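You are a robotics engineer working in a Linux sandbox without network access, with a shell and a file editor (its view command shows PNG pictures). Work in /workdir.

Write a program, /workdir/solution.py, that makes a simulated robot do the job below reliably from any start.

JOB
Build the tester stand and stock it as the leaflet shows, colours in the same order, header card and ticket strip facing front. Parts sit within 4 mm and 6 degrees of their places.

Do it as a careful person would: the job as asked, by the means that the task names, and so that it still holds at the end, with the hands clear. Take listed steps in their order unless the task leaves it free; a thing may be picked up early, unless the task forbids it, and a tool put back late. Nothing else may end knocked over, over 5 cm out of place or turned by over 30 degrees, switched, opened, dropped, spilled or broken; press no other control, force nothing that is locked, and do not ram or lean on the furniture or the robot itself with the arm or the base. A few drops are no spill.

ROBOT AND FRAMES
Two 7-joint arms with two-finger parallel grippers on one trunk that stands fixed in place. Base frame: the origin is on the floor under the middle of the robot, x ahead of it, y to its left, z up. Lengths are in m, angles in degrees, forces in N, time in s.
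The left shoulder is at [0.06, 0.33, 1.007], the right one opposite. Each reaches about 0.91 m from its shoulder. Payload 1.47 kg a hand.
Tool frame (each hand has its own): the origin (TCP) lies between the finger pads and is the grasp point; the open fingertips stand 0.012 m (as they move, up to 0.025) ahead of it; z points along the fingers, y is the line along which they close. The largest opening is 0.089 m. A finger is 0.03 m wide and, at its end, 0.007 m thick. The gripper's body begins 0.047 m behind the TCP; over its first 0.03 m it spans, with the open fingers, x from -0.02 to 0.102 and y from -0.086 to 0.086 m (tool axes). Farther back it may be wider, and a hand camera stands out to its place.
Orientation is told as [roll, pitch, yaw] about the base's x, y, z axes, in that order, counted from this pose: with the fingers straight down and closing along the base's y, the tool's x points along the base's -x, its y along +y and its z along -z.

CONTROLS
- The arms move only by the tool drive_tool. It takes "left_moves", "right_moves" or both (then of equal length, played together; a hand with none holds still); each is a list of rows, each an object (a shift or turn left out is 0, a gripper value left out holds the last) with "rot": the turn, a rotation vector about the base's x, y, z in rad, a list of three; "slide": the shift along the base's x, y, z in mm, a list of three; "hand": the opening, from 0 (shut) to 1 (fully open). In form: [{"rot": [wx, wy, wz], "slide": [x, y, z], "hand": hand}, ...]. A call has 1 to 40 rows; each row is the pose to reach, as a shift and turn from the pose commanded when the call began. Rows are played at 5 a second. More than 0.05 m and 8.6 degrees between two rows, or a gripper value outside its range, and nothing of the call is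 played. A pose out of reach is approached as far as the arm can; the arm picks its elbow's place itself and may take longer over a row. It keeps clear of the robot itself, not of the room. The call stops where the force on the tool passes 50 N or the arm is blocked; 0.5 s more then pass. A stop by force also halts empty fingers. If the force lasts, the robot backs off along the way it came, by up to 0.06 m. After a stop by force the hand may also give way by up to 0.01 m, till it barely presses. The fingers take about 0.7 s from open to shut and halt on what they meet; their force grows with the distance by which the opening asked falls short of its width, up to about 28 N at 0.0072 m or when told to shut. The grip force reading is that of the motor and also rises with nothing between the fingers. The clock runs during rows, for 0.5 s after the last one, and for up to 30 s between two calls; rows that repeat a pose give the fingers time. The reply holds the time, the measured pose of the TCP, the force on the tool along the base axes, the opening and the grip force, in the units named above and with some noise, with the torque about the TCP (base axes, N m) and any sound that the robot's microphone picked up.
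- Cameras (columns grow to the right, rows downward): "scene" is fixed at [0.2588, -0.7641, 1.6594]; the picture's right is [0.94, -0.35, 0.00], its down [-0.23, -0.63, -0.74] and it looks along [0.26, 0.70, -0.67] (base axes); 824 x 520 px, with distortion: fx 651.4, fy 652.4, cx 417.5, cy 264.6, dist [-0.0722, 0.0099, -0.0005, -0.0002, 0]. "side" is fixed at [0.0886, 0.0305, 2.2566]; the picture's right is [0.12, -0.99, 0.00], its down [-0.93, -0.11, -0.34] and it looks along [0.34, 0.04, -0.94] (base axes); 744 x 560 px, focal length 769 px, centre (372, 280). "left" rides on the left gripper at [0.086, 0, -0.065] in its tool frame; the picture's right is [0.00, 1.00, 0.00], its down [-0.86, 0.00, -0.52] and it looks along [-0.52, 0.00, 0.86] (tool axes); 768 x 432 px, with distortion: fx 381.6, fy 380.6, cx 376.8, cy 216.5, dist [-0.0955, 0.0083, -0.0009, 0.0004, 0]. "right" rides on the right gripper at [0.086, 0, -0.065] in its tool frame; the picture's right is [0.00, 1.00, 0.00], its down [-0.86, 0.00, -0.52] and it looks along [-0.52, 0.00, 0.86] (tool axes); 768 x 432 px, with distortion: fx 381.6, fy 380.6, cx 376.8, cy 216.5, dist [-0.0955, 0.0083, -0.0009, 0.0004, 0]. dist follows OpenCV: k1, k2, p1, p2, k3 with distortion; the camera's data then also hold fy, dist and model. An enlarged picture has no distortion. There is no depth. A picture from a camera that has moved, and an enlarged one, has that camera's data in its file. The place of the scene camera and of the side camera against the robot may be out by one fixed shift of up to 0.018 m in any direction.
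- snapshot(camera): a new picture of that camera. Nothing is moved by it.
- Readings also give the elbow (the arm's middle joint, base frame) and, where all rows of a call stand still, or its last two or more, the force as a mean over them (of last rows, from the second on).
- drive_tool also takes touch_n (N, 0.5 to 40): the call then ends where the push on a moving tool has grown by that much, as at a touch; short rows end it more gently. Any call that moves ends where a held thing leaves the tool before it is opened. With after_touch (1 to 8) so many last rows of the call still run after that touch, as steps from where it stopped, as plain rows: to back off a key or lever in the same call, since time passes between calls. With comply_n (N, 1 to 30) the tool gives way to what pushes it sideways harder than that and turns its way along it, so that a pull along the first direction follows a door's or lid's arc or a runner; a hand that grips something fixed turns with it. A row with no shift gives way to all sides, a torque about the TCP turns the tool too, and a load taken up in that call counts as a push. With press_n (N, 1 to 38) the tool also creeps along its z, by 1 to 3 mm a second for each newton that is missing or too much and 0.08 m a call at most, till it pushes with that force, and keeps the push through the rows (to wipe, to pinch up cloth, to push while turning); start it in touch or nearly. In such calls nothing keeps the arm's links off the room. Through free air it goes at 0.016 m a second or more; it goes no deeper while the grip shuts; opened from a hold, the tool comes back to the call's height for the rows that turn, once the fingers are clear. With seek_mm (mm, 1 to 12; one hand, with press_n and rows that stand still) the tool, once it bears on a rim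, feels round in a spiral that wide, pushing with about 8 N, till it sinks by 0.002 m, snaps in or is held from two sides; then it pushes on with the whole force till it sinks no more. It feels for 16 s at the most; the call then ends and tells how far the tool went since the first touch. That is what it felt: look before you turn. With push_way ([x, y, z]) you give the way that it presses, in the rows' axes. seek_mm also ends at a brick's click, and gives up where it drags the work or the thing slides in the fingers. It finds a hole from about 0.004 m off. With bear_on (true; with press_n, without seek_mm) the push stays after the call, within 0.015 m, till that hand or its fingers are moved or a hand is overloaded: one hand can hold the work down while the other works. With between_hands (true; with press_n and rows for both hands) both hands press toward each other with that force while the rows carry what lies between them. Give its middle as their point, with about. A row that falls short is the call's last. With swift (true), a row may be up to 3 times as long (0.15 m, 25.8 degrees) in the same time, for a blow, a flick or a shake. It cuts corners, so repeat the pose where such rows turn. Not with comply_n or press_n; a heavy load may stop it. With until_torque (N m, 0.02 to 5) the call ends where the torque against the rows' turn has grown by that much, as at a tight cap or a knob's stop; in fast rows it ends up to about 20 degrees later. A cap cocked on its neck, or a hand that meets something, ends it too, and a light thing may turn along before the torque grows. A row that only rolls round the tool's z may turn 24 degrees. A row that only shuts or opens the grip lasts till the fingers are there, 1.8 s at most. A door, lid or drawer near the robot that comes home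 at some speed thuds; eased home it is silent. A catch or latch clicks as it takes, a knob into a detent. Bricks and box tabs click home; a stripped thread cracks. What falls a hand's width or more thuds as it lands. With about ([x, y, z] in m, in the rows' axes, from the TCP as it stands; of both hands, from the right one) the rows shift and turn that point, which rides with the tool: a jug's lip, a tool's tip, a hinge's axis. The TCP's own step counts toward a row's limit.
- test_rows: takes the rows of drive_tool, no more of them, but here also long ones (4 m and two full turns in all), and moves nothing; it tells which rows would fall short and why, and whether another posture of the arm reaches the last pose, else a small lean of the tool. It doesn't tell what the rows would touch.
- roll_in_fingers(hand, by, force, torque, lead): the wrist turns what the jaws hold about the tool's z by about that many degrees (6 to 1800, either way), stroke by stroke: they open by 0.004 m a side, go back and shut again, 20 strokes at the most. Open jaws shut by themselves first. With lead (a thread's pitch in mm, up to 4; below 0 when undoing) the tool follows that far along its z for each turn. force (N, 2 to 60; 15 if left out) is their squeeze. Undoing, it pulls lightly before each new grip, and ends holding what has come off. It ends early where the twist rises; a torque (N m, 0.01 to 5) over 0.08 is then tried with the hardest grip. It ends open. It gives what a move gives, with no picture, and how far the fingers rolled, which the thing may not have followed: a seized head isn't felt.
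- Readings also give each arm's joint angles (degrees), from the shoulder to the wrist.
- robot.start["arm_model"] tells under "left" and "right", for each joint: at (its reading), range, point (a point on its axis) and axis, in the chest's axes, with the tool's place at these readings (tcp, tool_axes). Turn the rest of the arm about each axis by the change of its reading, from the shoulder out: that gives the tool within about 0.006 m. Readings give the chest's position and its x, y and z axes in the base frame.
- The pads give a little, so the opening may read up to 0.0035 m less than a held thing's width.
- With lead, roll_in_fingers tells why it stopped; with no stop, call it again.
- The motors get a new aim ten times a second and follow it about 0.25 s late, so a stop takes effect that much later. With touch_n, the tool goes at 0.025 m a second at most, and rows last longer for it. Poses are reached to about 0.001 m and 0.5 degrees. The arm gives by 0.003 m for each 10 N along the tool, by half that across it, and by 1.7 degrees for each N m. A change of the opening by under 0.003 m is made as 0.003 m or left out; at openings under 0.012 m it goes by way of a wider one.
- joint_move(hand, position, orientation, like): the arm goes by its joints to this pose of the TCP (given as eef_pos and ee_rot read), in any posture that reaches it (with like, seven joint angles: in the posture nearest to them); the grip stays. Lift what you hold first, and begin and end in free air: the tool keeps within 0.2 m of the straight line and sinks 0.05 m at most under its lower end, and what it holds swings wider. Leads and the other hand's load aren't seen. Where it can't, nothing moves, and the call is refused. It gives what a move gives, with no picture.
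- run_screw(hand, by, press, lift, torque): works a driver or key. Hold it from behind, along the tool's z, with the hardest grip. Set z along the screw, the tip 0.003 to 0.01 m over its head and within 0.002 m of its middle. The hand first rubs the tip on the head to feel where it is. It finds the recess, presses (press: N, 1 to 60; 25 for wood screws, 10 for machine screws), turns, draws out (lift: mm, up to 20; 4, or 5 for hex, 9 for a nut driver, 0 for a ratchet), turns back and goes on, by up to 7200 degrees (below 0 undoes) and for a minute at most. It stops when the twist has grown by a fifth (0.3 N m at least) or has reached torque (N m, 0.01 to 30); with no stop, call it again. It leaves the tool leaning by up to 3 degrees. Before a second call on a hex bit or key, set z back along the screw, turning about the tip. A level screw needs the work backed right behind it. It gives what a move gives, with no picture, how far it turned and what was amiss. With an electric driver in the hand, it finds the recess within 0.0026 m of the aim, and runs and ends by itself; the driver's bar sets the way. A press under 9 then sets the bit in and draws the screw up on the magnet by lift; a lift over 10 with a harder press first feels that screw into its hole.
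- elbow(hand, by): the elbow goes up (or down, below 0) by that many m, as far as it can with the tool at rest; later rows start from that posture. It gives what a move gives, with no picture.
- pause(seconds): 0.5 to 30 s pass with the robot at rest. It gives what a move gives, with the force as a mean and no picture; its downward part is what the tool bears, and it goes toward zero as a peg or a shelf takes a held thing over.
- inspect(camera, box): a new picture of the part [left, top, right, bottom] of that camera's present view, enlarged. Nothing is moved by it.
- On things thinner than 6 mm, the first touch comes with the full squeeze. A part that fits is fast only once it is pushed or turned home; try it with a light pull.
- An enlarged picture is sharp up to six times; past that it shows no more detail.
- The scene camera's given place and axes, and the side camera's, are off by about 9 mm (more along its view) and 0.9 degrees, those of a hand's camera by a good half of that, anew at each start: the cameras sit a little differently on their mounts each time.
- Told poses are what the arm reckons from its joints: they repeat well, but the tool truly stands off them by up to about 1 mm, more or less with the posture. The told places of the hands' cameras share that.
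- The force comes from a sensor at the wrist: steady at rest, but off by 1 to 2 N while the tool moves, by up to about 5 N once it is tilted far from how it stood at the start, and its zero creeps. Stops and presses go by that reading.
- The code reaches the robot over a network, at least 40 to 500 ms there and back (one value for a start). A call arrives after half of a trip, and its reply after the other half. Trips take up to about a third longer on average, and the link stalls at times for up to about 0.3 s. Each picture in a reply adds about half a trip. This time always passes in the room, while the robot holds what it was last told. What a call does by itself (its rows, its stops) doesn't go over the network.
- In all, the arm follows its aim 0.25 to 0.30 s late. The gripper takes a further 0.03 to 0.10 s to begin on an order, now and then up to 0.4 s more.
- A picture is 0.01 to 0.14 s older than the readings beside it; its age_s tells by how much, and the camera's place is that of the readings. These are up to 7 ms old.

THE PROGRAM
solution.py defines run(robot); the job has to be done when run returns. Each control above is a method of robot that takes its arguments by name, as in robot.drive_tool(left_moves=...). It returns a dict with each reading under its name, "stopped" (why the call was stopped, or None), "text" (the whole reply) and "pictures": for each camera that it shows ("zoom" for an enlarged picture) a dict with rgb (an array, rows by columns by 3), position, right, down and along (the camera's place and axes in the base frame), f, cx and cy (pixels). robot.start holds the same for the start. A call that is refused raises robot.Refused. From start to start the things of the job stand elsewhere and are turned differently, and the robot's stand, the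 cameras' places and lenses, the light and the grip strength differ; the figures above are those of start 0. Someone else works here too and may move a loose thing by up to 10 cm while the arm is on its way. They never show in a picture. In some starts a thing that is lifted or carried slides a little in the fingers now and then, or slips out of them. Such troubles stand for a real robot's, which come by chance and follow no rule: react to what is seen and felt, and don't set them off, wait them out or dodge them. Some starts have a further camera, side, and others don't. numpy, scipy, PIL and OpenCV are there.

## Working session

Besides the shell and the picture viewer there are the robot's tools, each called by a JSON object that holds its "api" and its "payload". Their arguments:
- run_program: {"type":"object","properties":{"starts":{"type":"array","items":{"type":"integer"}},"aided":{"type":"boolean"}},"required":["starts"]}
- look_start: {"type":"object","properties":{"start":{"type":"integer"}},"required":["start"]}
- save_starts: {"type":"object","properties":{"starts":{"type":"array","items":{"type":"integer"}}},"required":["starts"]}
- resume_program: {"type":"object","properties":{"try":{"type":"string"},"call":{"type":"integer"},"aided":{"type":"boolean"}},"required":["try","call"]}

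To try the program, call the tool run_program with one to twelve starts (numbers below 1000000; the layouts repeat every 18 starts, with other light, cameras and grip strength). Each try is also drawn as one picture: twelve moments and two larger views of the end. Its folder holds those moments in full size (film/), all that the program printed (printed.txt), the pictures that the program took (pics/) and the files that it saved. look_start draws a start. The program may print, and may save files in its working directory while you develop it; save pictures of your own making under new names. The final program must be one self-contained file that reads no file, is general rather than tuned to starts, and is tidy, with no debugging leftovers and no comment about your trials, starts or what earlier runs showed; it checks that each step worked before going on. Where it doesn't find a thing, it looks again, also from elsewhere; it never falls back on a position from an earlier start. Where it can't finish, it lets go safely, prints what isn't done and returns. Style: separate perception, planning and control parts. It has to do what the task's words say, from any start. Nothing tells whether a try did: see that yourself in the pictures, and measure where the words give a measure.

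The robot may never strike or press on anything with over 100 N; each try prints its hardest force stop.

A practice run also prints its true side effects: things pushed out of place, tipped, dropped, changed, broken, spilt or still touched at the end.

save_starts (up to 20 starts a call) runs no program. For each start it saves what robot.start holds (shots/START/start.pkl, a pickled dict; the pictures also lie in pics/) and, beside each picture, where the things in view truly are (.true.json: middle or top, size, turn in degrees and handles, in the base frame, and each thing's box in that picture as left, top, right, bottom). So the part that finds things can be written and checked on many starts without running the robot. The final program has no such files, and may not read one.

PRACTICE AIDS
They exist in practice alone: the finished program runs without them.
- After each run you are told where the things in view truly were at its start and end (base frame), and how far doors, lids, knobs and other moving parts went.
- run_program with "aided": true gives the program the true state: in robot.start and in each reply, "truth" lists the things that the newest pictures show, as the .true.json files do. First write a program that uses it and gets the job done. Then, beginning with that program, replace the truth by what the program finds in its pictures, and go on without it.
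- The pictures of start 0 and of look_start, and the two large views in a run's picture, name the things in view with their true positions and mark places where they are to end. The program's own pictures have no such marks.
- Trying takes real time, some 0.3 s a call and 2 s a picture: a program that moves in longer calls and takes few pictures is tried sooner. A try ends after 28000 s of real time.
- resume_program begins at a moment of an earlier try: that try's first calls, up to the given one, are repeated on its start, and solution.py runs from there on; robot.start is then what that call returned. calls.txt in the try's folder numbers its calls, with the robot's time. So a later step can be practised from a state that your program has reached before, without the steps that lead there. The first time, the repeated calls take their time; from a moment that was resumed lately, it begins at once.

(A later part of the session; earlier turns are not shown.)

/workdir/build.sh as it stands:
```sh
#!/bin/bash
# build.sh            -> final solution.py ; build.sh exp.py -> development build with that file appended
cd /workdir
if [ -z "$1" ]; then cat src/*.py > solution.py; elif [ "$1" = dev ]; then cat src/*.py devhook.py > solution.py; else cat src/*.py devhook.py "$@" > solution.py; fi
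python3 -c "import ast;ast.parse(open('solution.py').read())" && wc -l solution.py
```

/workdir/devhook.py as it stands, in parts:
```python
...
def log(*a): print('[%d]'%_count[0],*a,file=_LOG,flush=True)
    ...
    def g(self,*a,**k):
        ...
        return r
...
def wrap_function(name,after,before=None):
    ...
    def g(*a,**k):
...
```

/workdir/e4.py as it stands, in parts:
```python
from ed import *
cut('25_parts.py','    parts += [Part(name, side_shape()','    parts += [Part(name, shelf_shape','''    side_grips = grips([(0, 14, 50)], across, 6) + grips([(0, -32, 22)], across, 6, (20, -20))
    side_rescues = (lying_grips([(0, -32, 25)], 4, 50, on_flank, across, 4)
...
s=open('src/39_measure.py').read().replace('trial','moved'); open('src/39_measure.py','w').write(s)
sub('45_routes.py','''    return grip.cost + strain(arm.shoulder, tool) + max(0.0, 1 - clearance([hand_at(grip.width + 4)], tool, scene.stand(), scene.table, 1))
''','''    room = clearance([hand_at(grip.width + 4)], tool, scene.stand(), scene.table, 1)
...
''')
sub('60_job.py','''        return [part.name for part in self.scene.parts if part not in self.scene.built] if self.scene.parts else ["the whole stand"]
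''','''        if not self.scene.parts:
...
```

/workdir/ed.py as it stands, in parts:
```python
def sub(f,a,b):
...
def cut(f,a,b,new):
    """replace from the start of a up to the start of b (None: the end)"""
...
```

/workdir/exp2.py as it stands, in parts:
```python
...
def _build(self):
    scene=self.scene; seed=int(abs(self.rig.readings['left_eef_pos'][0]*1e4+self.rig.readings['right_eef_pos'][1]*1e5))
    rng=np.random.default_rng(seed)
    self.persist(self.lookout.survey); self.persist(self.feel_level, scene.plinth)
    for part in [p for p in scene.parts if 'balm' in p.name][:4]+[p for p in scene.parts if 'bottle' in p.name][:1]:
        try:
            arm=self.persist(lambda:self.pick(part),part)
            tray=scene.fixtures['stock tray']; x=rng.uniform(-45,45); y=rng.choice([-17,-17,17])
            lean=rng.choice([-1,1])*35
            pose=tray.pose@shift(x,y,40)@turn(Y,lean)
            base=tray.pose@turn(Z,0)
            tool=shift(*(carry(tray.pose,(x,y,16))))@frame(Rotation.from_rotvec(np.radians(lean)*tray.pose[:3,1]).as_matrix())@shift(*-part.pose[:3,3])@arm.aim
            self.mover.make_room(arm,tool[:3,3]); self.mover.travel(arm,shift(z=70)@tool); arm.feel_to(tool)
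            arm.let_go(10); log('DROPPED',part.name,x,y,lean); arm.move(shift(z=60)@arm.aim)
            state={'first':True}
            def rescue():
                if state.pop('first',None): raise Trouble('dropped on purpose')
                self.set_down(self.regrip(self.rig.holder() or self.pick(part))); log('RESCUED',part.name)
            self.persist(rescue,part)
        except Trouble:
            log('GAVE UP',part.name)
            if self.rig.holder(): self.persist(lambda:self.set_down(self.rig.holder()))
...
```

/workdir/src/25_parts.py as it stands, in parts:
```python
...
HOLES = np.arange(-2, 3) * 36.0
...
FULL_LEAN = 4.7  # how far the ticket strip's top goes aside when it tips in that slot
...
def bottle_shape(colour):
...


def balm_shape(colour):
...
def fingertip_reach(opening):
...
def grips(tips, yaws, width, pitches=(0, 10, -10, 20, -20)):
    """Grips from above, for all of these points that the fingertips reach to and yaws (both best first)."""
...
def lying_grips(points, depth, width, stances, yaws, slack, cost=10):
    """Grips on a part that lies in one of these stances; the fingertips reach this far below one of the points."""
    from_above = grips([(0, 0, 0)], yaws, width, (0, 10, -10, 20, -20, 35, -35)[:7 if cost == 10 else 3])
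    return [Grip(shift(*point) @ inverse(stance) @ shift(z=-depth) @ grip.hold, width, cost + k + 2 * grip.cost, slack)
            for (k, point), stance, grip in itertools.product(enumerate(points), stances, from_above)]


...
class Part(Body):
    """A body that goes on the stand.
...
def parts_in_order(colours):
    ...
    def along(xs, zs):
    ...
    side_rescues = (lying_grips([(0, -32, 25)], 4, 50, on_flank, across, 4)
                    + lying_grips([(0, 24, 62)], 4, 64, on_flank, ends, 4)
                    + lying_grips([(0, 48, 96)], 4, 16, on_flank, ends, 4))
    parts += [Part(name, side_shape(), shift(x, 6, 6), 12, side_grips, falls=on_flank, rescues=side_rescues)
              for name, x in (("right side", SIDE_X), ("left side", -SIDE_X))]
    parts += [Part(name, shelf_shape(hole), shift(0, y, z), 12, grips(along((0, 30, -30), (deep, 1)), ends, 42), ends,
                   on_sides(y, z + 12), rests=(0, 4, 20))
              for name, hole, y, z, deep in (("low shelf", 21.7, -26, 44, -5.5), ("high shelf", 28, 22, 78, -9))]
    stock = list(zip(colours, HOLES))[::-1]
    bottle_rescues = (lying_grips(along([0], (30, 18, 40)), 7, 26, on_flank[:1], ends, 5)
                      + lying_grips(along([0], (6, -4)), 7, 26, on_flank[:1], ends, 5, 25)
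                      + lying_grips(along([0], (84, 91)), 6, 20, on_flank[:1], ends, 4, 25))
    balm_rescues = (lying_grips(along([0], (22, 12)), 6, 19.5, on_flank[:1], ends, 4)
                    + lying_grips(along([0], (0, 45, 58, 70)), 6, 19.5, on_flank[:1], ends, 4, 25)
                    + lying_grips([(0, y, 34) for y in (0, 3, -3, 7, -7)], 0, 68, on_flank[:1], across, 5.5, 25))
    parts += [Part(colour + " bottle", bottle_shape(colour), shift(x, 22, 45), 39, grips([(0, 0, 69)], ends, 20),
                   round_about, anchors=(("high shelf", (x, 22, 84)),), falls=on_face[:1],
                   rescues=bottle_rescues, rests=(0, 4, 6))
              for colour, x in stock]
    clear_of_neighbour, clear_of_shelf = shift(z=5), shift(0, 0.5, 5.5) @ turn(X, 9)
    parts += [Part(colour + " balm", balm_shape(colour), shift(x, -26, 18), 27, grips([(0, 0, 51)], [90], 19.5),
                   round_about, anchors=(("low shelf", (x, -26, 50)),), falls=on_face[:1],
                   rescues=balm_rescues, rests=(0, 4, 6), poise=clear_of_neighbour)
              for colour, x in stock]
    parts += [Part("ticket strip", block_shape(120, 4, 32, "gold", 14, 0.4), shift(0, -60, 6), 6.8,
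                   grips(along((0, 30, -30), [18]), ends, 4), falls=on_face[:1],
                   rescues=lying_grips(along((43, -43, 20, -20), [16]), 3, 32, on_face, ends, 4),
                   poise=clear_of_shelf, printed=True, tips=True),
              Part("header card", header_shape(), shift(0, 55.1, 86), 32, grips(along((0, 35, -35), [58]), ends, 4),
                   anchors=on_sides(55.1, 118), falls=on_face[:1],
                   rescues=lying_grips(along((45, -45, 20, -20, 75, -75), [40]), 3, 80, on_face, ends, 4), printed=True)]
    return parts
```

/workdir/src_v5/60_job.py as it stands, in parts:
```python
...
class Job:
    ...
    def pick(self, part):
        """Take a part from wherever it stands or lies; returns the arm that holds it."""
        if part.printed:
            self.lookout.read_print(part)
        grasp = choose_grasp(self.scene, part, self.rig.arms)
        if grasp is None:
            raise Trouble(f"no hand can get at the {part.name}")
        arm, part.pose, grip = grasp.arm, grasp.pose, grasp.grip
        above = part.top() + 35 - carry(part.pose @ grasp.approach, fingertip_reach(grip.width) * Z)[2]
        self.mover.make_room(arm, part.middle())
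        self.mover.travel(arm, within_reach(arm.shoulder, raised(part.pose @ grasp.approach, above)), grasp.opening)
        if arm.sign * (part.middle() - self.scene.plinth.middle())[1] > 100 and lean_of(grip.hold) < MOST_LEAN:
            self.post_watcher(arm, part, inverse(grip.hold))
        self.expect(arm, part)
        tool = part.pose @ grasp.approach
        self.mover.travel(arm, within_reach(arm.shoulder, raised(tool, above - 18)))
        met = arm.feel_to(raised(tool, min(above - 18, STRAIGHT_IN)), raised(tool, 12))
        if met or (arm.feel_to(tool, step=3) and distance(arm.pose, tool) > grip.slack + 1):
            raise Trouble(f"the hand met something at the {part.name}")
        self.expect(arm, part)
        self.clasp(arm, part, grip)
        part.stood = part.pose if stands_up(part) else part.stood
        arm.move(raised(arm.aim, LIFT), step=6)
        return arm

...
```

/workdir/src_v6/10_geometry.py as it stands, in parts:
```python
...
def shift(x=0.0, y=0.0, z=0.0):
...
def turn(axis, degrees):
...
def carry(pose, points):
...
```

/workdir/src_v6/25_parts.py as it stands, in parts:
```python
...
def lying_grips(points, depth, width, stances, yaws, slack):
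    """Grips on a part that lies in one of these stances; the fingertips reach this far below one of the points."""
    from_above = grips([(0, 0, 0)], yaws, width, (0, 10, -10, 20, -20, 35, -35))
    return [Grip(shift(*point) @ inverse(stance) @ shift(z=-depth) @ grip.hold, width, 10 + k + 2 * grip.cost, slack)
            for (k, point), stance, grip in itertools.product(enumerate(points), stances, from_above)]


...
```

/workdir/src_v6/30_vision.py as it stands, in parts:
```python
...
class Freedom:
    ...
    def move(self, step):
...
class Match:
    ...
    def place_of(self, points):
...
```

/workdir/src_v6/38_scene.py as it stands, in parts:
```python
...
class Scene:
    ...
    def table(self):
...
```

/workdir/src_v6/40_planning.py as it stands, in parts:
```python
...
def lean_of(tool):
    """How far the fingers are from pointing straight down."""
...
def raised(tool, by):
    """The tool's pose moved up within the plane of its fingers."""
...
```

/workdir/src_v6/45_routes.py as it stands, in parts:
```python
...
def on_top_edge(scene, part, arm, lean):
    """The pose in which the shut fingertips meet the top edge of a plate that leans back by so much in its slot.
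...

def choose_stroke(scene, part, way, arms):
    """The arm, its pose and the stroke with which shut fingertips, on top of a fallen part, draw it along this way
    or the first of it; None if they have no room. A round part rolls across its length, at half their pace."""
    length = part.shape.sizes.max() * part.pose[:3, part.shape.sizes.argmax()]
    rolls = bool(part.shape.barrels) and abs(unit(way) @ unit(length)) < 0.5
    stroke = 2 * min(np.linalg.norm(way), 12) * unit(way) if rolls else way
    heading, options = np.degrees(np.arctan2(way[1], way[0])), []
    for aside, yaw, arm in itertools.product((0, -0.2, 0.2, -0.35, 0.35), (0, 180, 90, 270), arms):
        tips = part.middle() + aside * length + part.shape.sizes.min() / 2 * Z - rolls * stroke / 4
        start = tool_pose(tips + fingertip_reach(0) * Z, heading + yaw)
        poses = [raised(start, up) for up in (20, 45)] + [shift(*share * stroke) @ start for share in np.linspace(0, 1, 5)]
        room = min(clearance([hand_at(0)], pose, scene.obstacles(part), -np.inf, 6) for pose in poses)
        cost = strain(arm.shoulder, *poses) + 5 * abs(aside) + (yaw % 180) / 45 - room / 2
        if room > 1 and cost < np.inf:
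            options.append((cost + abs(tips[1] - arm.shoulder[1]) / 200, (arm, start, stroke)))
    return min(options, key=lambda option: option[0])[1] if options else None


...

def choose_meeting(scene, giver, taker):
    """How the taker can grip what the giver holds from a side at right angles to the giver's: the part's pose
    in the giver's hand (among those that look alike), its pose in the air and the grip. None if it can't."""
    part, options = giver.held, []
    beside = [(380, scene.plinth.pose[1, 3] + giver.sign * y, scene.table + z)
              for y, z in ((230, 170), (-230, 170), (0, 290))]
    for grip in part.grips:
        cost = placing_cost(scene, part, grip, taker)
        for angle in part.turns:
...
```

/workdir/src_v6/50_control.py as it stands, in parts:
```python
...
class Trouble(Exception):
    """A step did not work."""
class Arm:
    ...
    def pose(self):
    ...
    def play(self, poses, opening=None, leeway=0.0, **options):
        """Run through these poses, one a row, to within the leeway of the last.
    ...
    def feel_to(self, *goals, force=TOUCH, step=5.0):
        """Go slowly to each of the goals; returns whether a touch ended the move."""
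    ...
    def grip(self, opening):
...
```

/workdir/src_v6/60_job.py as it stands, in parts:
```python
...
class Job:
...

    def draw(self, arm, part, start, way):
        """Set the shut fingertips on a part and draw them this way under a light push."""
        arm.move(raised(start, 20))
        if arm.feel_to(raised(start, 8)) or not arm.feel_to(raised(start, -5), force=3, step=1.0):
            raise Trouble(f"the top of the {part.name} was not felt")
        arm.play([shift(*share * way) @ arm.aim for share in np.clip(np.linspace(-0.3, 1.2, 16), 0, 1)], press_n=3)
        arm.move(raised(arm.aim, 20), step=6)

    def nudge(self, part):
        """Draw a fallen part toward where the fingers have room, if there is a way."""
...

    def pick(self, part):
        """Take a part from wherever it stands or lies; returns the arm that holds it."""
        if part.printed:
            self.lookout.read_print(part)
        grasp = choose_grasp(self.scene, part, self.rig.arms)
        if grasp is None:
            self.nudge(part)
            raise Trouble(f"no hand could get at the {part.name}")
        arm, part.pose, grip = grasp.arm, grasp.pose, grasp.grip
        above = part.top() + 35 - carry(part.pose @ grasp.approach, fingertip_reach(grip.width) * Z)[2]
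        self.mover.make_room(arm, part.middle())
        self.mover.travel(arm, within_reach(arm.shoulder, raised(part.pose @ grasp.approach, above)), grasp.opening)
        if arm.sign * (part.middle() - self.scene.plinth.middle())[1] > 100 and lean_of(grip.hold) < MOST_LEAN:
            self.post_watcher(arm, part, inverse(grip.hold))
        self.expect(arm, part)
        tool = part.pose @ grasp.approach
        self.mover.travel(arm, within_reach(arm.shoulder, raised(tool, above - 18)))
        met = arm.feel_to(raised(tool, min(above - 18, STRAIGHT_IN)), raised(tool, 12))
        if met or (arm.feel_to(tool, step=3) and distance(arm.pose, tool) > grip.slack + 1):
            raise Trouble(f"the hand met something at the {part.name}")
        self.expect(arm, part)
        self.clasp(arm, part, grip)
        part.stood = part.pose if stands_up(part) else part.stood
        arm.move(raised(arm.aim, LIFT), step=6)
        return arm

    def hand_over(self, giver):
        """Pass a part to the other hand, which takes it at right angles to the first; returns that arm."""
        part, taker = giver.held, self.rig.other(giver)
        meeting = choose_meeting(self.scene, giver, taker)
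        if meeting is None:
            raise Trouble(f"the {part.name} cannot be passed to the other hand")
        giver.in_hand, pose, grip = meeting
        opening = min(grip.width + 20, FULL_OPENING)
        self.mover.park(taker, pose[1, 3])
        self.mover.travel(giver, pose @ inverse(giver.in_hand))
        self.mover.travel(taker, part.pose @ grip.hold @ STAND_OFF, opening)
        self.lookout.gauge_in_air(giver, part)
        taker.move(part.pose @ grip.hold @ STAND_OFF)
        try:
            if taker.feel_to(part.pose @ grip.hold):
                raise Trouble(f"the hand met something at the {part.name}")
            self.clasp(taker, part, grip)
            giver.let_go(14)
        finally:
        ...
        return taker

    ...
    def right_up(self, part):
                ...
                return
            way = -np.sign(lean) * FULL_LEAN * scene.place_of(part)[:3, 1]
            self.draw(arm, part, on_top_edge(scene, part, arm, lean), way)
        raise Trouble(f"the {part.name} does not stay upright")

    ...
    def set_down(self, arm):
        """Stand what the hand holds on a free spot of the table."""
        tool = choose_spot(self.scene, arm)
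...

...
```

```bash
cd /workdir && python3 - <<'E'
from ed import *
sub('25_parts.py',"(0, 10, -10, 20, -20, 35, -35)[:7 if cost == 10 else 3])","(0, 10, -10, 20, -20, 35, -35))")
cut('25_parts.py','    stock = list(zip(colours, HOLES))[::-1]\n','    parts += [Part("ticket strip"','''    stock, lying, makeshift = list(zip(colours, HOLES))[::-1], on_flank[:1], 25
    bottle_rescues = (lying_grips(along([0], (30, 18, 40)), 7, 26, lying, ends, 5)
                      + lying_grips(along([0], (6, -4)), 7, 26, lying, ends, 5, makeshift)
                      + lying_grips(along([0], (84, 91)), 6, 20, lying, ends, 4, makeshift)
                      + lying_grips([(0, y, 43) for y in (0, 3, -3, 7, -7)], 0, 86, lying, across, 5.5, 2 * makeshift))
    parts += [Part(colour + " bottle", bottle_shape(colour), shift(x, 22, 45), 39, grips([(0, 0, 69)], ends, 20),
                   round_about, anchors=(("high shelf", (x, 22, 84)),), falls=on_face[:1], rescues=bottle_rescues,
                   rests=(0, 4, 6))
              for colour, x in stock]
    balm_rescues = (lying_grips(along([0], (22, 12)), 6, 19.5, lying, ends, 4)
                    + lying_grips(along([0], (0, 45, 58, 70)), 6, 19.5, lying, ends, 4, makeshift)
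                    + lying_grips([(0, y, 34) for y in (0, 3, -3, 7, -7)], 0, 68, lying, across, 5.5, makeshift))
    clear_of_neighbour, clear_of_shelf = shift(z=5), shift(0, 0.5, 5.5) @ turn(X, 9)
    parts += [Part(colour + " balm", balm_shape(colour), shift(x, -26, 18), 27, grips([(0, 0, 51)], [90], 19.5),
                   round_about, anchors=(("low shelf", (x, -26, 50)),), falls=on_face[:1], rescues=balm_rescues,
                   rests=(0, 4, 6), poise=clear_of_neighbour)
              for colour, x in stock]
''')
cut('45_routes.py','def choose_stroke','def choose_meeting','')
cut('60_job.py','    def draw(self, arm, part, start, way):','    def pick(self','')
sub('60_job.py','''            self.nudge(part)
            raise Trouble(f"no hand could get at the {part.name}")''','''            raise Trouble(f"no hand can get at the {part.name}")''')
sub('60_job.py','''            way = -np.sign(lean) * FULL_LEAN * scene.place_of(part)[:3, 1]
            self.draw(arm, part, on_top_edge(scene, part, arm, lean), way)
''','''            start, way = on_top_edge(scene, part, arm, lean), -np.sign(lean) * FULL_LEAN * scene.place_of(part)[:3, 1]
            arm.move(raised(start, 20))
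            if arm.feel_to(raised(start, 8)) or not arm.feel_to(raised(start, -5), force=3, step=1.0):
                raise Trouble(f"the top of the {part.name} was not felt")
            arm.play([shift(*share * way) @ arm.aim for share in np.clip(np.linspace(-0.3, 1.2, 16), 0, 1)], press_n=3)
            arm.move(raised(arm.aim, 20), step=6)
''')
sub('60_job.py','''        if meeting is None:
            raise Trouble(f"the {part.name} cannot be passed to the other hand")''','''        if meeting is None:
            self.set_down(giver)
            raise Trouble(f"the {part.name} had to be put down for a better grip")''')
sub('60_job.py','"""Stand what the hand holds on a free spot of the table."""','"""Put what the hand holds on a free spot of the table."""')
E
sed -i '/choose_nudge/d; /Job,.draw.,/d' devhook.py
cat >> devhook.py <<'E'
wrap_function('choose_grasp',lambda g,b,s,p,a:g and g.grip.cost>=10 and log('  GRASP',p.name,'w%.0f cost %.0f open %.0f lean %.0f'%(g.grip.width,g.grip.cost,g.opening,lean_of(g.pose@g.approach)),carry(g.approach,fingertip_reach(g.grip.width)*Z).round()))
E
python3 t59.py | grep -i "bottle\|None"; sed -n '/^\[221\] DROPPED/,/^\[300\]/p' runs/032_start8/log.txt | cut -c1-170 | head -30
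```

```text
32 1 purple bottle [-59. -17.  21.] ('w86 cost 50 open 89 lean 9', array([ 0.,  0., 43.])) 1.8
32 1 purple bottle [-22. -18.  21.] ('w86 cost 51 open 89 lean 7', array([ 0.,  3., 43.])) 2.0
32 3 purple bottle [ 2. 12. 27.] ('w86 cost 52 open 89 lean 0', array([ 0.,  3., 43.])) 1.6
32 8 purple bottle [ 51. -18.  21.] ('w26 cost 26 open 40 lean 31', array([ 7.,  0., -4.])) 1.1
24 0 blue bottle [-55. 242.  14.] ('w20 cost 25 open 34 lean 30', array([ 6.,  0., 84.])) 0.8
24 0 green bottle [ 12. 276.  14.] ('w26 cost 10 open 40 lean 30', array([ 7.,  0., 30.])) 0.7
24 0 yellow bottle [-79. 192.  14.] ('w26 cost 16 open 34 lean 18', array([ 7.,  0., 40.])) 1.0
25 13 yellow bottle [-308.  -96.   12.] ('w26 cost 26 open 40 lean 15', array([ 7.,  0., -4.])) 1.5
25 13 red bottle [28. 72. 30.] ('w20 cost 25 open 34 lean 0', array([ 6.,  0., 84.])) 0.8
[221] DROPPED yellow balm -3.8107278436185155 -17 -35
[222] !! TROUBLE dropped on purpose
[222] RECOVER yellow balm 1
[223]    >> heard: thud, thud, thud
[224]   revise [ 557. -186.  770.]
[230]   seek yellow balm ['0.25', '0.35', '0.38', '0.37', '0.42'] None 
[230]   search_table ['yellow balm']
[254]   seek yellow balm ['0.20', '0.30', '0.36', '0.36', '0.36'] None 
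[254] PICK yellow balm None t 796.0
[254] RECOVER yellow balm 2
[256]   search_table ['yellow balm']
[280]   seek yellow balm ['0.34', '0.40', '0.41', '0.42', '0.50'] None 
[280] PICK yellow balm None t 836.0
[280] RECOVER yellow balm 3
[282]   search_table ['yellow balm']
[306]   seek yellow balm ['0.53', '0.50', '0.38', '0.38', '0.38'] [ 697. -124.  773.] tilt 0 yaw -145 T[510.7 -342.8 763.5] t90
[306]   revise [ 697. -124.  773.]
[312]   confirm green bottle False m0.71 [0.0 0.0 0.0|0.0 -0.0 0.0] T[-2.0 -0.3 -0.7] t0
[312]   confirm red bottle False m0.67 [0.0 -0.0 0.0|-0.0 -0.0 -0.0] T[-1.8 -0.4 -0.5] t0
[312]   seek green bottle ['0.64', '0.66', '0.75', '0.73', '0.74'] [ 686. -317.  783.] tilt 0 yaw -37 T[-4.0 -5.8 -6.1] t0
[312]   seek red bottle ['0.43', '0.59', '0.65', '0.61', '0.60'] [ 690. -264.  790.] tilt 1 yaw 93 T[-1.8 -1.4 0.8] t0
[312] PICK yellow balm [ 696.7 -123.8  739.5] t 897.1
[312] !! TROUBLE no hand could get at the yellow balm
[312] RECOVER yellow balm 4
[314]   revise [ 697. -124.  770.]
[320]   confirm red bottle False m0.73 [0.0 0.0 0.0|-0.0 0.0 -0.0] T[-1.8 -1.4 0.8] t0
[320]   seek red bottle ['0.74', '0.59', '0.66', '0.56', '0.61'] [ 690. -264.  789.] tilt 0 yaw -42 T[-2.1 -0.8 -0.1] t0
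[320]   seek yellow balm ['0.18', '0.27', '0.47', '0.46', '0.36'] None 
[320]   search_table ['yellow balm']
[345]   seek yellow balm ['0.28', '0.35', '0.39', '0.42', '0.35'] None 
```

```bash
cd /workdir && sed -i "s/self.set_down(self.regrip(self.rig.holder() or self.pick(part))); log('RESCUED',part.name)/if part.pose is None: raise Trouble('not found')\n                self.set_down(self.regrip(self.rig.holder() or self.pick(part))); log('RESCUED',part.name)/; s/\[:4\]+\[p for p in scene.parts if 'bottle' in p.name\]\[:1\]/[:3]+[p for p in scene.parts if 'bottle' in p.name][:2]/; s/self.mover.travel(arm,shift(z=70)@tool)/self.mover.travel(arm,within_reach(arm.shoulder,shift(z=70)@tool))/" exp2.py && ./build.sh exp2.py
```

```text
2617 solution.py
```

{"api": "run_program", "payload": {"starts": [0,1,3,8], "aided": true}}

```text
start 0: the program ran to its end; ended at 1005 s after 427 calls; force stops 0; side effects: none; picture: runs/033_start0/film.png
truly, at the start (base frame, m): stand plinth middle [0.645, 0.16, 0.749], turned 31.0 degrees; stand side middle [0.744, 0.507, 0.8], turned -91.0 degrees; stand side middle [0.742, 0.375, 0.8], turned -91.0 degrees; riser block middle [0.551, 0.443, 0.76], turned -91.0 degrees; small-hole shelf middle [0.617, 0.442, 0.763], turned -91.0 degrees; large-hole shelf middle [0.689, 0.442, 0.763], turned -91.0 degrees; header card middle [0.781, 0.441, 0.784], turned -91.0 degrees; ticket strip middle [0.576, -0.125, 0.76], turned -90.0 degrees; red tester bottle middle [0.579, -0.289, 0.783], turned -32.0 degrees; red lip balm middle [0.634, -0.077, 0.78], turned -90.0 degrees; yellow tester bottle middle [0.696, -0.029, 0.789], turned -90.0 degrees; yellow lip balm middle [0.604, -0.242, 0.778], turned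 13.0 degrees; green tester bottle middle [0.696, -0.221, 0.789], turned -90.0 degrees; green lip balm middle [0.634, -0.029, 0.78], turned -90.0 degrees; blue tester bottle middle [0.696, -0.077, 0.789], turned -90.0 degrees; blue lip balm middle [0.682, -0.283, 0.774], turned 51.0 degrees
truly, at the end (base frame, m): stand plinth middle [0.645, 0.16, 0.749], turned 31.0 degrees; stand side middle [0.744, 0.507, 0.8], turned -91.0 degrees; stand side middle [0.742, 0.375, 0.8], turned -91.0 degrees; riser block middle [0.551, 0.443, 0.76], turned -91.0 degrees; small-hole shelf middle [0.617, 0.442, 0.763], turned -91.0 degrees; large-hole shelf middle [0.689, 0.442, 0.763], turned -91.0 degrees; header card middle [0.781, 0.441, 0.784], turned -91.0 degrees; ticket strip middle [0.577, -0.12, 0.76], turned -90.0 degrees; red tester bottle middle [0.579, -0.289, 0.783], turned -32.0 degrees; red lip balm middle [0.634, -0.073, 0.78], turned -90.0 degrees; yellow tester bottle middle [0.696, -0.025, 0.789], turned -90.0 degrees; yellow lip balm middle [0.602, -0.237, 0.778], turned 12.0 degrees; green tester bottle middle [0.695, -0.217, 0.789], turned -90.0 degrees; green lip balm middle [0.442, 0.061, 0.75], turned -135.0 degrees; blue tester bottle middle [0.466, -0.119, 0.783], turned -91.0 degrees; blue lip balm middle [0.682, -0.283, 0.774], turned 51.0 degrees
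Trouble: dropped on purpose.
Trouble: the purple balm had to be put down for a better grip.
Trouble: no hand can get at the blue balm.
Trouble: no hand can get at the blue balm.
Trouble: no hand can get at the blue balm.
Trouble: no hand can get at the blue balm.
Trouble: no hand can get at the blue balm.
Trouble: no hand can get at the blue balm.
Trouble: no hand can get at the blue balm.
Trouble: no hand can get at the blue balm.
Trouble: dropped on purpose.
Trouble: the green balm had to be put down for a better grip.
Trouble: the green balm had to be put down for a better grip.
Trouble: the green balm had to be put down for a better grip.
Trouble: the green balm had to be put down for a better grip.
Trouble: the green balm had to be put down for a better grip.
Trouble: the green balm had to be put down for a better grip.
Trouble: the green balm had to be put down for a better grip.
Trouble: dropped on purpose.
Trouble: the purple bottle slipped out of the fingers.
Trouble: the right arm fell short.
Trouble: the right arm fell short.
Trouble: the right arm fell short.
Trouble: the right arm fell short.
Trouble: the right arm fell short.
Trouble: the right arm fell short.
Not done: riser, right side, left side, low shelf, high shelf, purple bottle, blue bottle, green bottle, yellow bottle, red bottle, purple balm, blue balm, green balm, yellow balm, red balm, ticket strip, header card.

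start 1: the program ran to its end; ended at 1280 s after 545 calls; force stops 1, the hardest at 50 N; side effects: none; picture: runs/033_start1/film.png
truly, at the start (base frame, m): stand plinth middle [0.61, 0.063, 0.749], turned -76.0 degrees; stand side middle [0.732, 0.418, 0.8], turned -90.0 degrees; stand side middle [0.732, 0.286, 0.8], turned -90.0 degrees; riser block middle [0.54, 0.352, 0.76], turned -90.0 degrees; small-hole shelf middle [0.606, 0.352, 0.763], turned -90.0 degrees; large-hole shelf middle [0.678, 0.352, 0.763], turned -90.0 degrees; header card middle [0.769, 0.352, 0.784], turned -90.0 degrees; ticket strip middle [0.57, -0.219, 0.76], turned -89.0 degrees; red tester bottle middle [0.573, -0.306, 0.787], turned -89.0 degrees; red lip balm middle [0.627, -0.17, 0.78], turned -89.0 degrees; yellow tester bottle middle [0.689, -0.121, 0.789], turned -89.0 degrees; yellow lip balm middle [0.562, -0.383, 0.774], turned 73.0 degrees; green tester bottle middle [0.691, -0.313, 0.789], turned -89.0 degrees; green lip balm middle [0.627, -0.122, 0.78], turned -89.0 degrees; blue tester bottle middle [0.689, -0.169, 0.789], turned -89.0 degrees; blue lip balm middle [0.577, -0.115, 0.778], turned -22.0 degrees
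truly, at the end (base frame, m): stand plinth middle [0.61, 0.063, 0.749], turned -76.0 degrees; stand side middle [0.732, 0.418, 0.8], turned -90.0 degrees; stand side middle [0.732, 0.286, 0.8], turned -90.0 degrees; riser block middle [0.54, 0.352, 0.76], turned -90.0 degrees; small-hole shelf middle [0.606, 0.352, 0.763], turned -90.0 degrees; large-hole shelf middle [0.678, 0.352, 0.763], turned -90.0 degrees; header card middle [0.769, 0.352, 0.784], turned -90.0 degrees; ticket strip middle [0.589, -0.237, 0.76], turned -87.0 degrees; red tester bottle middle [0.594, -0.323, 0.787], turned -86.0 degrees; red lip balm middle [0.642, -0.185, 0.78], turned -86.0 degrees; yellow tester bottle middle [0.701, -0.133, 0.789], turned -87.0 degrees; yellow lip balm middle [0.562, -0.383, 0.774], turned 73.0 degrees; green tester bottle middle [0.713, -0.325, 0.789], turned -86.0 degrees; green lip balm middle [0.395, -0.122, 0.774], turned -169.0 degrees; blue tester bottle middle [0.431, 0.321, 0.783], turned -117.0 degrees; blue lip balm middle [0.324, -0.201, 0.774], turned -16.0 degrees
Trouble: dropped on purpose.
Trouble: the purple balm was missed.
Trouble: the purple balm was missed.
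Trouble: the purple balm had to be put down for a better grip.
Trouble: dropped on purpose.
Trouble: the blue balm had to be put down for a better grip.
Trouble: dropped on purpose.
Trouble: the green balm was missed.
Trouble: the green balm was missed.
Trouble: the green balm was missed.
Trouble: the green balm was missed.
Trouble: the green balm was missed.
Trouble: the green balm had to be put down for a better grip.
Trouble: dropped on purpose.
Trouble: the purple bottle had to be put down for a better grip.
Trouble: the purple bottle is not where it was.
Trouble: the left arm fell short.
Trouble: dropped on purpose.
Trouble: the left arm fell short.
Not done: riser, right side, left side, low shelf, high shelf, purple bottle, blue bottle, green bottle, yellow bottle, red bottle, purple balm, blue balm, green balm, yellow balm, red balm, ticket strip, header card.

start 3: the program ran to its end; ended at 845 s after 347 calls; force stops 0; side effects: none; picture: runs/033_start3/film.png
truly, at the start (base frame, m): stand plinth middle [0.569, 0.09, 0.749], turned 175.0 degrees; stand side middle [0.744, 0.414, 0.8], turned -89.0 degrees; stand side middle [0.746, 0.282, 0.8], turned -89.0 degrees; riser block middle [0.439, 0.319, 0.756], turned 74.0 degrees; small-hole shelf middle [0.619, 0.346, 0.763], turned -89.0 degrees; large-hole shelf middle [0.691, 0.347, 0.763], turned -89.0 degrees; header card middle [0.782, 0.348, 0.784], turned -89.0 degrees; ticket strip middle [0.576, -0.225, 0.76], turned -90.0 degrees; red tester bottle middle [0.696, -0.273, 0.789], turned -90.0 degrees; red lip balm middle [0.634, -0.177, 0.78], turned -90.0 degrees; yellow tester bottle middle [0.696, -0.129, 0.789], turned -90.0 degrees; yellow lip balm middle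 [0.572, -0.319, 0.778], turned 35.0 degrees; green tester bottle middle [0.696, -0.321, 0.789], turned -90.0 degrees; green lip balm middle [0.593, -0.381, 0.774], turned -50.0 degrees; blue tester bottle middle [0.644, -0.373, 0.783], turned 99.0 degrees; blue lip balm middle [0.595, -0.119, 0.778], turned -155.0 degrees
truly, at the end (base frame, m): stand plinth middle [0.569, 0.09, 0.749], turned 175.0 degrees; stand side middle [0.744, 0.414, 0.8], turned -89.0 degrees; stand side middle [0.746, 0.282, 0.8], turned -89.0 degrees; riser block middle [0.439, 0.319, 0.756], turned 74.0 degrees; small-hole shelf middle [0.619, 0.346, 0.763], turned -89.0 degrees; large-hole shelf middle [0.691, 0.347, 0.763], turned -89.0 degrees; header card middle [0.782, 0.348, 0.784], turned -89.0 degrees; ticket strip middle [0.576, -0.218, 0.76], turned -90.0 degrees; red tester bottle middle [0.698, -0.265, 0.789], turned -89.0 degrees; red lip balm middle [0.636, -0.17, 0.78], turned -89.0 degrees; yellow tester bottle middle [0.696, -0.121, 0.789], turned -91.0 degrees; yellow lip balm middle [0.574, -0.312, 0.778], turned 35.0 degrees; green tester bottle middle [0.698, -0.313, 0.789], turned -89.0 degrees; green lip balm middle [0.324, -0.16, 0.774], turned 52.0 degrees; blue tester bottle middle [0.466, -0.16, 0.783], turned 22.0 degrees; blue lip balm middle [0.394, -0.161, 0.774], turned 35.0 degrees
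Trouble: dropped on purpose.
Trouble: dropped on purpose.
Trouble: the blue balm had to be put down for a better grip.
Trouble: dropped on purpose.
Trouble: the green balm had to be put down for a better grip.
Trouble: dropped on purpose.
Trouble: the purple bottle had to be put down for a better grip.
Trouble: dropped on purpose.
Trouble: the blue bottle had to be put down for a better grip.
Not done: riser, right side, left side, low shelf, high shelf, purple bottle, blue bottle, green bottle, yellow bottle, red bottle, purple balm, blue balm, green balm, yellow balm, red balm, ticket strip, header card.

start 8: the program ran to its end; ended at 1182 s after 425 calls; force stops 0; side effects: none; picture: runs/033_start8/film.png
truly, at the start (base frame, m): stand plinth middle [0.557, 0.072, 0.749], turned 147.0 degrees; stand side middle [0.732, 0.418, 0.8], turned -90.0 degrees; stand side middle [0.732, 0.286, 0.8], turned -90.0 degrees; riser block middle [0.54, 0.352, 0.76], turned -90.0 degrees; small-hole shelf middle [0.606, 0.352, 0.763], turned -90.0 degrees; large-hole shelf middle [0.678, 0.352, 0.763], turned -90.0 degrees; header card middle [0.769, 0.352, 0.784], turned -90.0 degrees; ticket strip middle [0.575, -0.21, 0.76], turned -92.0 degrees; red tester bottle middle [0.692, -0.263, 0.789], turned -92.0 degrees; red lip balm middle [0.625, -0.383, 0.774], turned 52.0 degrees; yellow tester bottle middle [0.699, -0.119, 0.789], turned -92.0 degrees; yellow lip balm middle [0.563, -0.377, 0.774], turned -1.0 degrees; green tester bottle middle [0.69, -0.311, 0.789], turned -92.0 degrees; green lip balm middle [0.586, -0.125, 0.778], turned 157.0 degrees; blue tester bottle middle [0.697, -0.167, 0.789], turned -92.0 degrees; blue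 lip balm middle [0.63, -0.261, 0.78], turned -77.0 degrees
truly, at the end (base frame, m): stand plinth middle [0.557, 0.072, 0.749], turned 147.0 degrees; stand side middle [0.732, 0.418, 0.8], turned -90.0 degrees; stand side middle [0.732, 0.286, 0.8], turned -90.0 degrees; riser block middle [0.54, 0.352, 0.76], turned -90.0 degrees; small-hole shelf middle [0.606, 0.352, 0.763], turned -90.0 degrees; large-hole shelf middle [0.678, 0.352, 0.763], turned -90.0 degrees; header card middle [0.769, 0.352, 0.784], turned -90.0 degrees; ticket strip middle [0.578, -0.214, 0.76], turned -92.0 degrees; red tester bottle middle [0.695, -0.267, 0.789], turned -92.0 degrees; red lip balm middle [0.625, -0.383, 0.774], turned 52.0 degrees; yellow tester bottle middle [0.701, -0.122, 0.789], turned -92.0 degrees; yellow lip balm middle [0.563, -0.377, 0.774], turned -1.0 degrees; green tester bottle middle [0.693, -0.314, 0.789], turned -92.0 degrees; green lip balm middle [0.325, -0.201, 0.774], turned 148.0 degrees; blue tester bottle middle [0.43, 0.401, 0.783], turned 160.0 degrees; blue lip balm middle [0.395, -0.201, 0.774], turned 43.0 degrees
Trouble: dropped on purpose.
Trouble: no hand can get at the purple balm.
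Trouble: no hand can get at the purple balm.
Trouble: no hand can get at the purple balm.
Trouble: no hand can get at the purple balm.
Trouble: no hand can get at the purple balm.
Trouble: no hand can get at the purple balm.
Trouble: no hand can get at the purple balm.
Trouble: dropped on purpose.
Trouble: dropped on purpose.
Trouble: the green balm was missed.
Trouble: the green balm had to be put down for a better grip.
Trouble: dropped on purpose.
Trouble: the purple bottle was missed.
Trouble: the hand met something at the purple bottle.
Trouble: the hand met something at the purple bottle.
Trouble: the purple bottle had to be put down for a better grip.
Trouble: dropped on purpose.
Trouble: the blue bottle had to be put down for a better grip.
Trouble: the left arm fell short.
Not done: riser, right side, left side, low shelf, high shelf, purple bottle, blue bottle, green bottle, yellow bottle, red bottle, purple balm, blue balm, green balm, yellow balm, red balm, ticket strip, header card.
```

```bash
cd /workdir && for s in 0 1 3 8; do echo "== $s"; grep 'DROPPED\|GRASP\|clasp\|RESCUED\|GAVE\|TROUBLE' runs/033_start$s/log.txt | grep -v "attempts in a row\|on purpose" | cut -c1-110 | awk '{k=$0; sub(/^\[[0-9]+\] */,"",k); if(k!=p)print; p=k}'; done
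```

```text
== 0
[47] DROPPED purple balm 21.88764017157247 17 -35
[56]   GRASP purple balm w68 cost 25 open 82 lean 15 [ 0.  0. 34.]
[63]   clasp w68.0 [0.1, -0.1, -0.3] 
[69] !! TROUBLE the purple balm had to be put down for a better grip
[77]   GRASP purple balm w20 cost 10 open 34 lean 1 [ 6.  0. 22.]
[85]   clasp w19.2 [0.1, -0.3, -0.2] 
[101] RESCUED purple balm
[101] !! TROUBLE no hand can get at the blue balm
[150] GAVE UP blue balm
[162] DROPPED green balm -4.741795342947086 -17 -35
[170]   GRASP green balm w68 cost 28 open 82 lean 0 [ 0.  7. 34.]
[177]   clasp w68.0 [0.5, -2.1, 6.4] T[-2.4 1.6 1.2] t90
[183] !! TROUBLE the green balm had to be put down for a better grip
[191]   GRASP green balm w20 cost 10 open 34 lean 0 [ 6.  0. 22.]
[199]   clasp w19.6 [1.4, 1.2, 0.4] T[-0.7 2.4 0.2] t90
[206] !! TROUBLE the green balm had to be put down for a better grip
[213]   GRASP green balm w20 cost 10 open 34 lean 0 [ 6.  0. 22.]
[220]   clasp w19.2 [1.2, 1.5, 0.6] T[-1.9 2.3 -0.0] t90
[227] !! TROUBLE the green balm had to be put down for a better grip
[234]   GRASP green balm w20 cost 10 open 34 lean 0 [ 6.  0. 22.]
[241]   clasp w19.6 [1.3, 1.1, 0.7] T[-2.3 2.2 -0.3] t90
[248] !! TROUBLE the green balm had to be put down for a better grip
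[255]   GRASP green balm w20 cost 10 open 34 lean 0 [ 6.  0. 22.]
[262]   clasp w19.2 [1.4, 1.3, 1.1] T[-2.0 2.0 -0.1] t90
[269] !! TROUBLE the green balm had to be put down for a better grip
[276]   GRASP green balm w20 cost 10 open 34 lean 0 [ 6.  0. 22.]
[283]   clasp w19.6 [1.7, 1.5, 0.9] T[-2.1 1.5 -0.0] t90
[290] !! TROUBLE the green balm had to be put down for a better grip
[297]   GRASP green balm w20 cost 10 open 34 lean 1 [ 6.  0. 22.]
[304]   clasp w19.2 [1.8, 1.2, 0.8] T[-1.5 1.8 0.1] t90
[311] !! TROUBLE the green balm had to be put down for a better grip
[311] GAVE UP green balm
[322] DROPPED purple bottle 21.384602039791986 -17 -35
[330]   GRASP purple bottle w86 cost 51 open 89 lean 7 [ 0.  3. 43.]
[337]   clasp w86.0 [-0.1, -1.9, 5.2] 
[339] !! TROUBLE the purple bottle slipped out of the fingers
[355]   GRASP purple bottle w26 cost 10 open 40 lean 2 [ 7.  0. 30.]
[356] !! TROUBLE the right arm fell short
[364]   GRASP purple bottle w26 cost 10 open 40 lean 1 [ 7.  0. 30.]
[365] !! TROUBLE the right arm fell short
[373]   GRASP purple bottle w26 cost 10 open 40 lean 0 [ 7.  0. 30.]
[377] !! TROUBLE the right arm fell short
[386]   GRASP purple bottle w26 cost 10 open 40 lean 0 [ 7.  0. 30.]
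[387] !! TROUBLE the right arm fell short
[395]   GRASP purple bottle w26 cost 10 open 40 lean 0 [ 7.  0. 30.]
[398] !! TROUBLE the right arm fell short
[406]   GRASP purple bottle w26 cost 10 open 40 lean 0 [ 7.  0. 30.]
[409] !! TROUBLE the right arm fell short
[409] GAVE UP purple bottle
[421] !! TROUBLE the left arm fell short
[421] GAVE UP blue bottle
== 1
[48] DROPPED purple balm 26.341590861999748 17 -35
[57]   GRASP purple balm w68 cost 25 open 82 lean 2 [ 0.  0. 34.]
[64] !! TROUBLE the purple balm was missed
[66] !! TROUBLE the right arm fell short
[75]   GRASP purple balm w68 cost 29 open 82 lean 5 [ 0.  0. 34.]
[82] !! TROUBLE the purple balm was missed
[93]   GRASP purple balm w68 cost 25 open 82 lean 0 [ 0.  0. 34.]
[100]   clasp w68.0 [-0.1, 0.0, 0.0] 
[106] !! TROUBLE the purple balm had to be put down for a better grip
[114]   GRASP purple balm w20 cost 10 open 34 lean 1 [ 6.  0. 22.]
[121]   clasp w19.2 [-0.2, 0.0, 0.0] 
[137] RESCUED purple balm
[149] DROPPED blue balm -20.216418519084662 17 -35
[158]   GRASP blue balm w68 cost 25 open 82 lean 15 [ 0.  0. 34.]
[165]   clasp w68.0 [-0.4, 0.1, -0.2] T[1.5 1.0 -0.7] t90
[171] !! TROUBLE the blue balm had to be put down for a better grip
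[179]   GRASP blue balm w20 cost 10 open 34 lean 1 [ 6.  0. 22.]
[187]   clasp w19.6 [-0.5, 0.2, 0.7] T[1.7 -0.4 -0.8] t90
[203] RESCUED blue balm
[216] DROPPED green balm -4.358274808239486 -17 35
[225]   GRASP green balm w68 cost 26 open 82 lean 15 [ 0.  0. 34.]
[232] !! TROUBLE the green balm was missed
[243]   GRASP green balm w68 cost 30 open 82 lean 10 [ 0.  0. 34.]
[250] !! TROUBLE the green balm was missed
[261]   GRASP green balm w68 cost 30 open 82 lean 3 [ 0. -7. 34.]
[268] !! TROUBLE the green balm was missed
[279]   GRASP green balm w68 cost 34 open 82 lean 10 [ 0. -7. 34.]
[286] !! TROUBLE the green balm was missed
[297]   GRASP green balm w68 cost 28 open 82 lean 2 [ 0. -3. 34.]
[304] !! TROUBLE the green balm was missed
[315]   GRASP green balm w68 cost 30 open 82 lean 0 [ 0. -7. 34.]
[322]   clasp w68.3 [-1.9, -0.1, 7.9] T[1.8 -0.5 0.2] t90
[328] !! TROUBLE the green balm had to be put down for a better grip
[336]   GRASP green balm w20 cost 10 open 34 lean 1 [ 6.  0. 22.]
[343]   clasp w19.2 [0.0, 0.4, -0.3] T[1.8 -0.0 -0.4] t90
[359] RESCUED green balm
[372] DROPPED purple bottle -20.680470417639288 17 -35
[381]   GRASP purple bottle w86 cost 54 open 89 lean 15 [ 0. -7. 43.]
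[388]   clasp w86.0 [0.2, 0.6, 0.3] 
[394] !! TROUBLE the purple bottle had to be put down for a better grip
[401]   GRASP purple bottle w26 cost 10 open 40 lean 0 [ 7.  0. 30.]
[408] !! TROUBLE the purple bottle is not where it was
[425]   GRASP purple bottle w26 cost 10 open 40 lean 0 [ 7.  0. 30.]
[433]   clasp w26.0 [0.0, 0.9, 0.1] 
[446] !! TROUBLE the left arm fell short
[473] RESCUED purple bottle
[486] DROPPED blue bottle -14.870133174894328 -17 -35
[495]   GRASP blue bottle w26 cost 30 open 40 lean 30 [ 7.  0. -4.]
[503]   clasp w25.7 [-0.8, 0.8, 4.4] T[4.0 0.0 2.1] t99
[516] !! TROUBLE the left arm fell short
[543] RESCUED blue bottle
== 3
[48] DROPPED purple balm -2.977538597345763 -17 35
[57]   GRASP purple balm w68 cost 29 open 76 lean 45 [ 0.  7. 34.]
[64]   clasp w68.0 [-0.8, -0.5, 0.5] 
[83] RESCUED purple balm
[95] DROPPED blue balm -19.5627989191299 -17 35
[104]   GRASP blue balm w68 cost 30 open 76 lean 1 [ 0. -7. 34.]
[111]   clasp w68.0 [-0.8, -2.5, 6.7] T[-0.4 -2.5 0.2] t90
[117] !! TROUBLE the blue balm had to be put down for a better grip
[124]   GRASP blue balm w20 cost 10 open 34 lean 1 [ 6.  0. 22.]
[131]   clasp w19.2 [0.1, -0.9, 0.2] T[1.5 -2.4 0.1] t90
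[148] RESCUED blue balm
[161] DROPPED green balm 7.176915592792554 17 35
[170]   GRASP green balm w68 cost 31 open 82 lean 5 [ 0.  3. 34.]
[177]   clasp w68.0 [1.0, -1.7, 4.8] T[-0.3 -0.6 0.5] t90
[183] !! TROUBLE the green balm had to be put down for a better grip
[191]   GRASP green balm w20 cost 10 open 34 lean 0 [ 6.  0. 22.]
[198]   clasp w19.2 [0.3, -1.1, 0.5] T[-1.0 -0.6 0.3] t90
[214] RESCUED green balm
[227] DROPPED purple bottle 9.231724737888008 17 -35
[236]   GRASP purple bottle w20 cost 26 open 34 lean 15 [ 6.  0. 91.]
[244]   clasp w19.6 [1.5, -0.9, 4.9] 
[250] !! TROUBLE the purple bottle had to be put down for a better grip
[257]   GRASP purple bottle w26 cost 10 open 40 lean 0 [ 7.  0. 30.]
[264]   clasp w25.2 [0.3, -1.1, 0.5] 
[280] RESCUED purple bottle
[293] DROPPED blue bottle -28.976642527550815 17 35
[302]   GRASP blue bottle w86 cost 56 open 89 lean 5 [ 0.  3. 43.]
[309]   clasp w86.0 [0.3, -0.9, 0.4] T[-0.3 -0.2 1.2] t90
[315] !! TROUBLE the blue bottle had to be put down for a better grip
[322]   GRASP blue bottle w26 cost 10 open 40 lean 1 [ 7.  0. 30.]
[329]   clasp w26.0 [0.2, -0.6, 0.6] T[0.4 -1.7 0.6] t90
[345] RESCUED blue bottle
== 8
[48] DROPPED purple balm 3.2316875225790724 17 -35
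[57] !! TROUBLE no hand can get at the purple balm
[99] GAVE UP purple balm
[111] DROPPED blue balm -27.502483346607683 17 -35
[120]   GRASP blue balm w20 cost 14 open 34 lean 17 [ 6.  0. 22.]
[128]   clasp w19.6 [2.2, -0.3, 3.3] T[-1.0 1.0 0.7] t90
[144] RESCUED blue balm
[158] DROPPED green balm 13.200594877053305 -17 -35
[167]   GRASP green balm w68 cost 25 open 82 lean 2 [ 0.  0. 34.]
[174] !! TROUBLE the green balm was missed
[184]   GRASP green balm w68 cost 26 open 82 lean 2 [ 0.  3. 34.]
[191]   clasp w68.0 [-0.8, 2.1, 7.3] T[-3.2 1.6 1.8] t90
[197] !! TROUBLE the green balm had to be put down for a better grip
[205]   GRASP green balm w20 cost 10 open 34 lean 0 [ 6.  0. 22.]
[213]   clasp w19.2 [0.0, -0.1, 0.8] T[-1.4 1.6 1.3] t90
[229] RESCUED green balm
[242] DROPPED purple bottle -3.8107278436185155 -17 -35
[251]   GRASP purple bottle w26 cost 30 open 40 lean 30 [ 7.  0. -4.]
[259] !! TROUBLE the purple bottle was missed
[270]   GRASP purple bottle w20 cost 25 open 34 lean 17 [ 6.  0. 84.]
[276] !! TROUBLE the hand met something at the purple bottle
[286]   GRASP purple bottle w20 cost 25 open 34 lean 17 [ 6.  0. 84.]
[292] !! TROUBLE the hand met something at the purple bottle
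[302]   GRASP purple bottle w20 cost 29 open 34 lean 15 [ 6.  0. 84.]
[310]   clasp w19.6 [1.0, 1.1, 5.2] 
[316] !! TROUBLE the purple bottle had to be put down for a better grip
[324]   GRASP purple bottle w26 cost 10 open 40 lean 0 [ 7.  0. 30.]
[332]   clasp w25.2 [0.4, 0.8, 0.8] 
[348] RESCUED purple bottle
[361] DROPPED blue bottle -5.685257456921377 -17 35
[370]   GRASP blue bottle w20 cost 26 open 34 lean 5 [ 6.  0. 91.]
[377]   clasp w19.6 [1.1, 0.5, 0.9] T[-1.0 -1.3 1.6] t86
[383] !! TROUBLE the blue bottle had to be put down for a better grip
[391]   GRASP blue bottle w26 cost 10 open 40 lean 0 [ 7.  0. 30.]
[398]   clasp w25.6 [0.8, 0.6, 1.0] T[-2.3 -0.9 1.2] t90
[411] !! TROUBLE the left arm fell short
[423] RESCUED blue bottle
```

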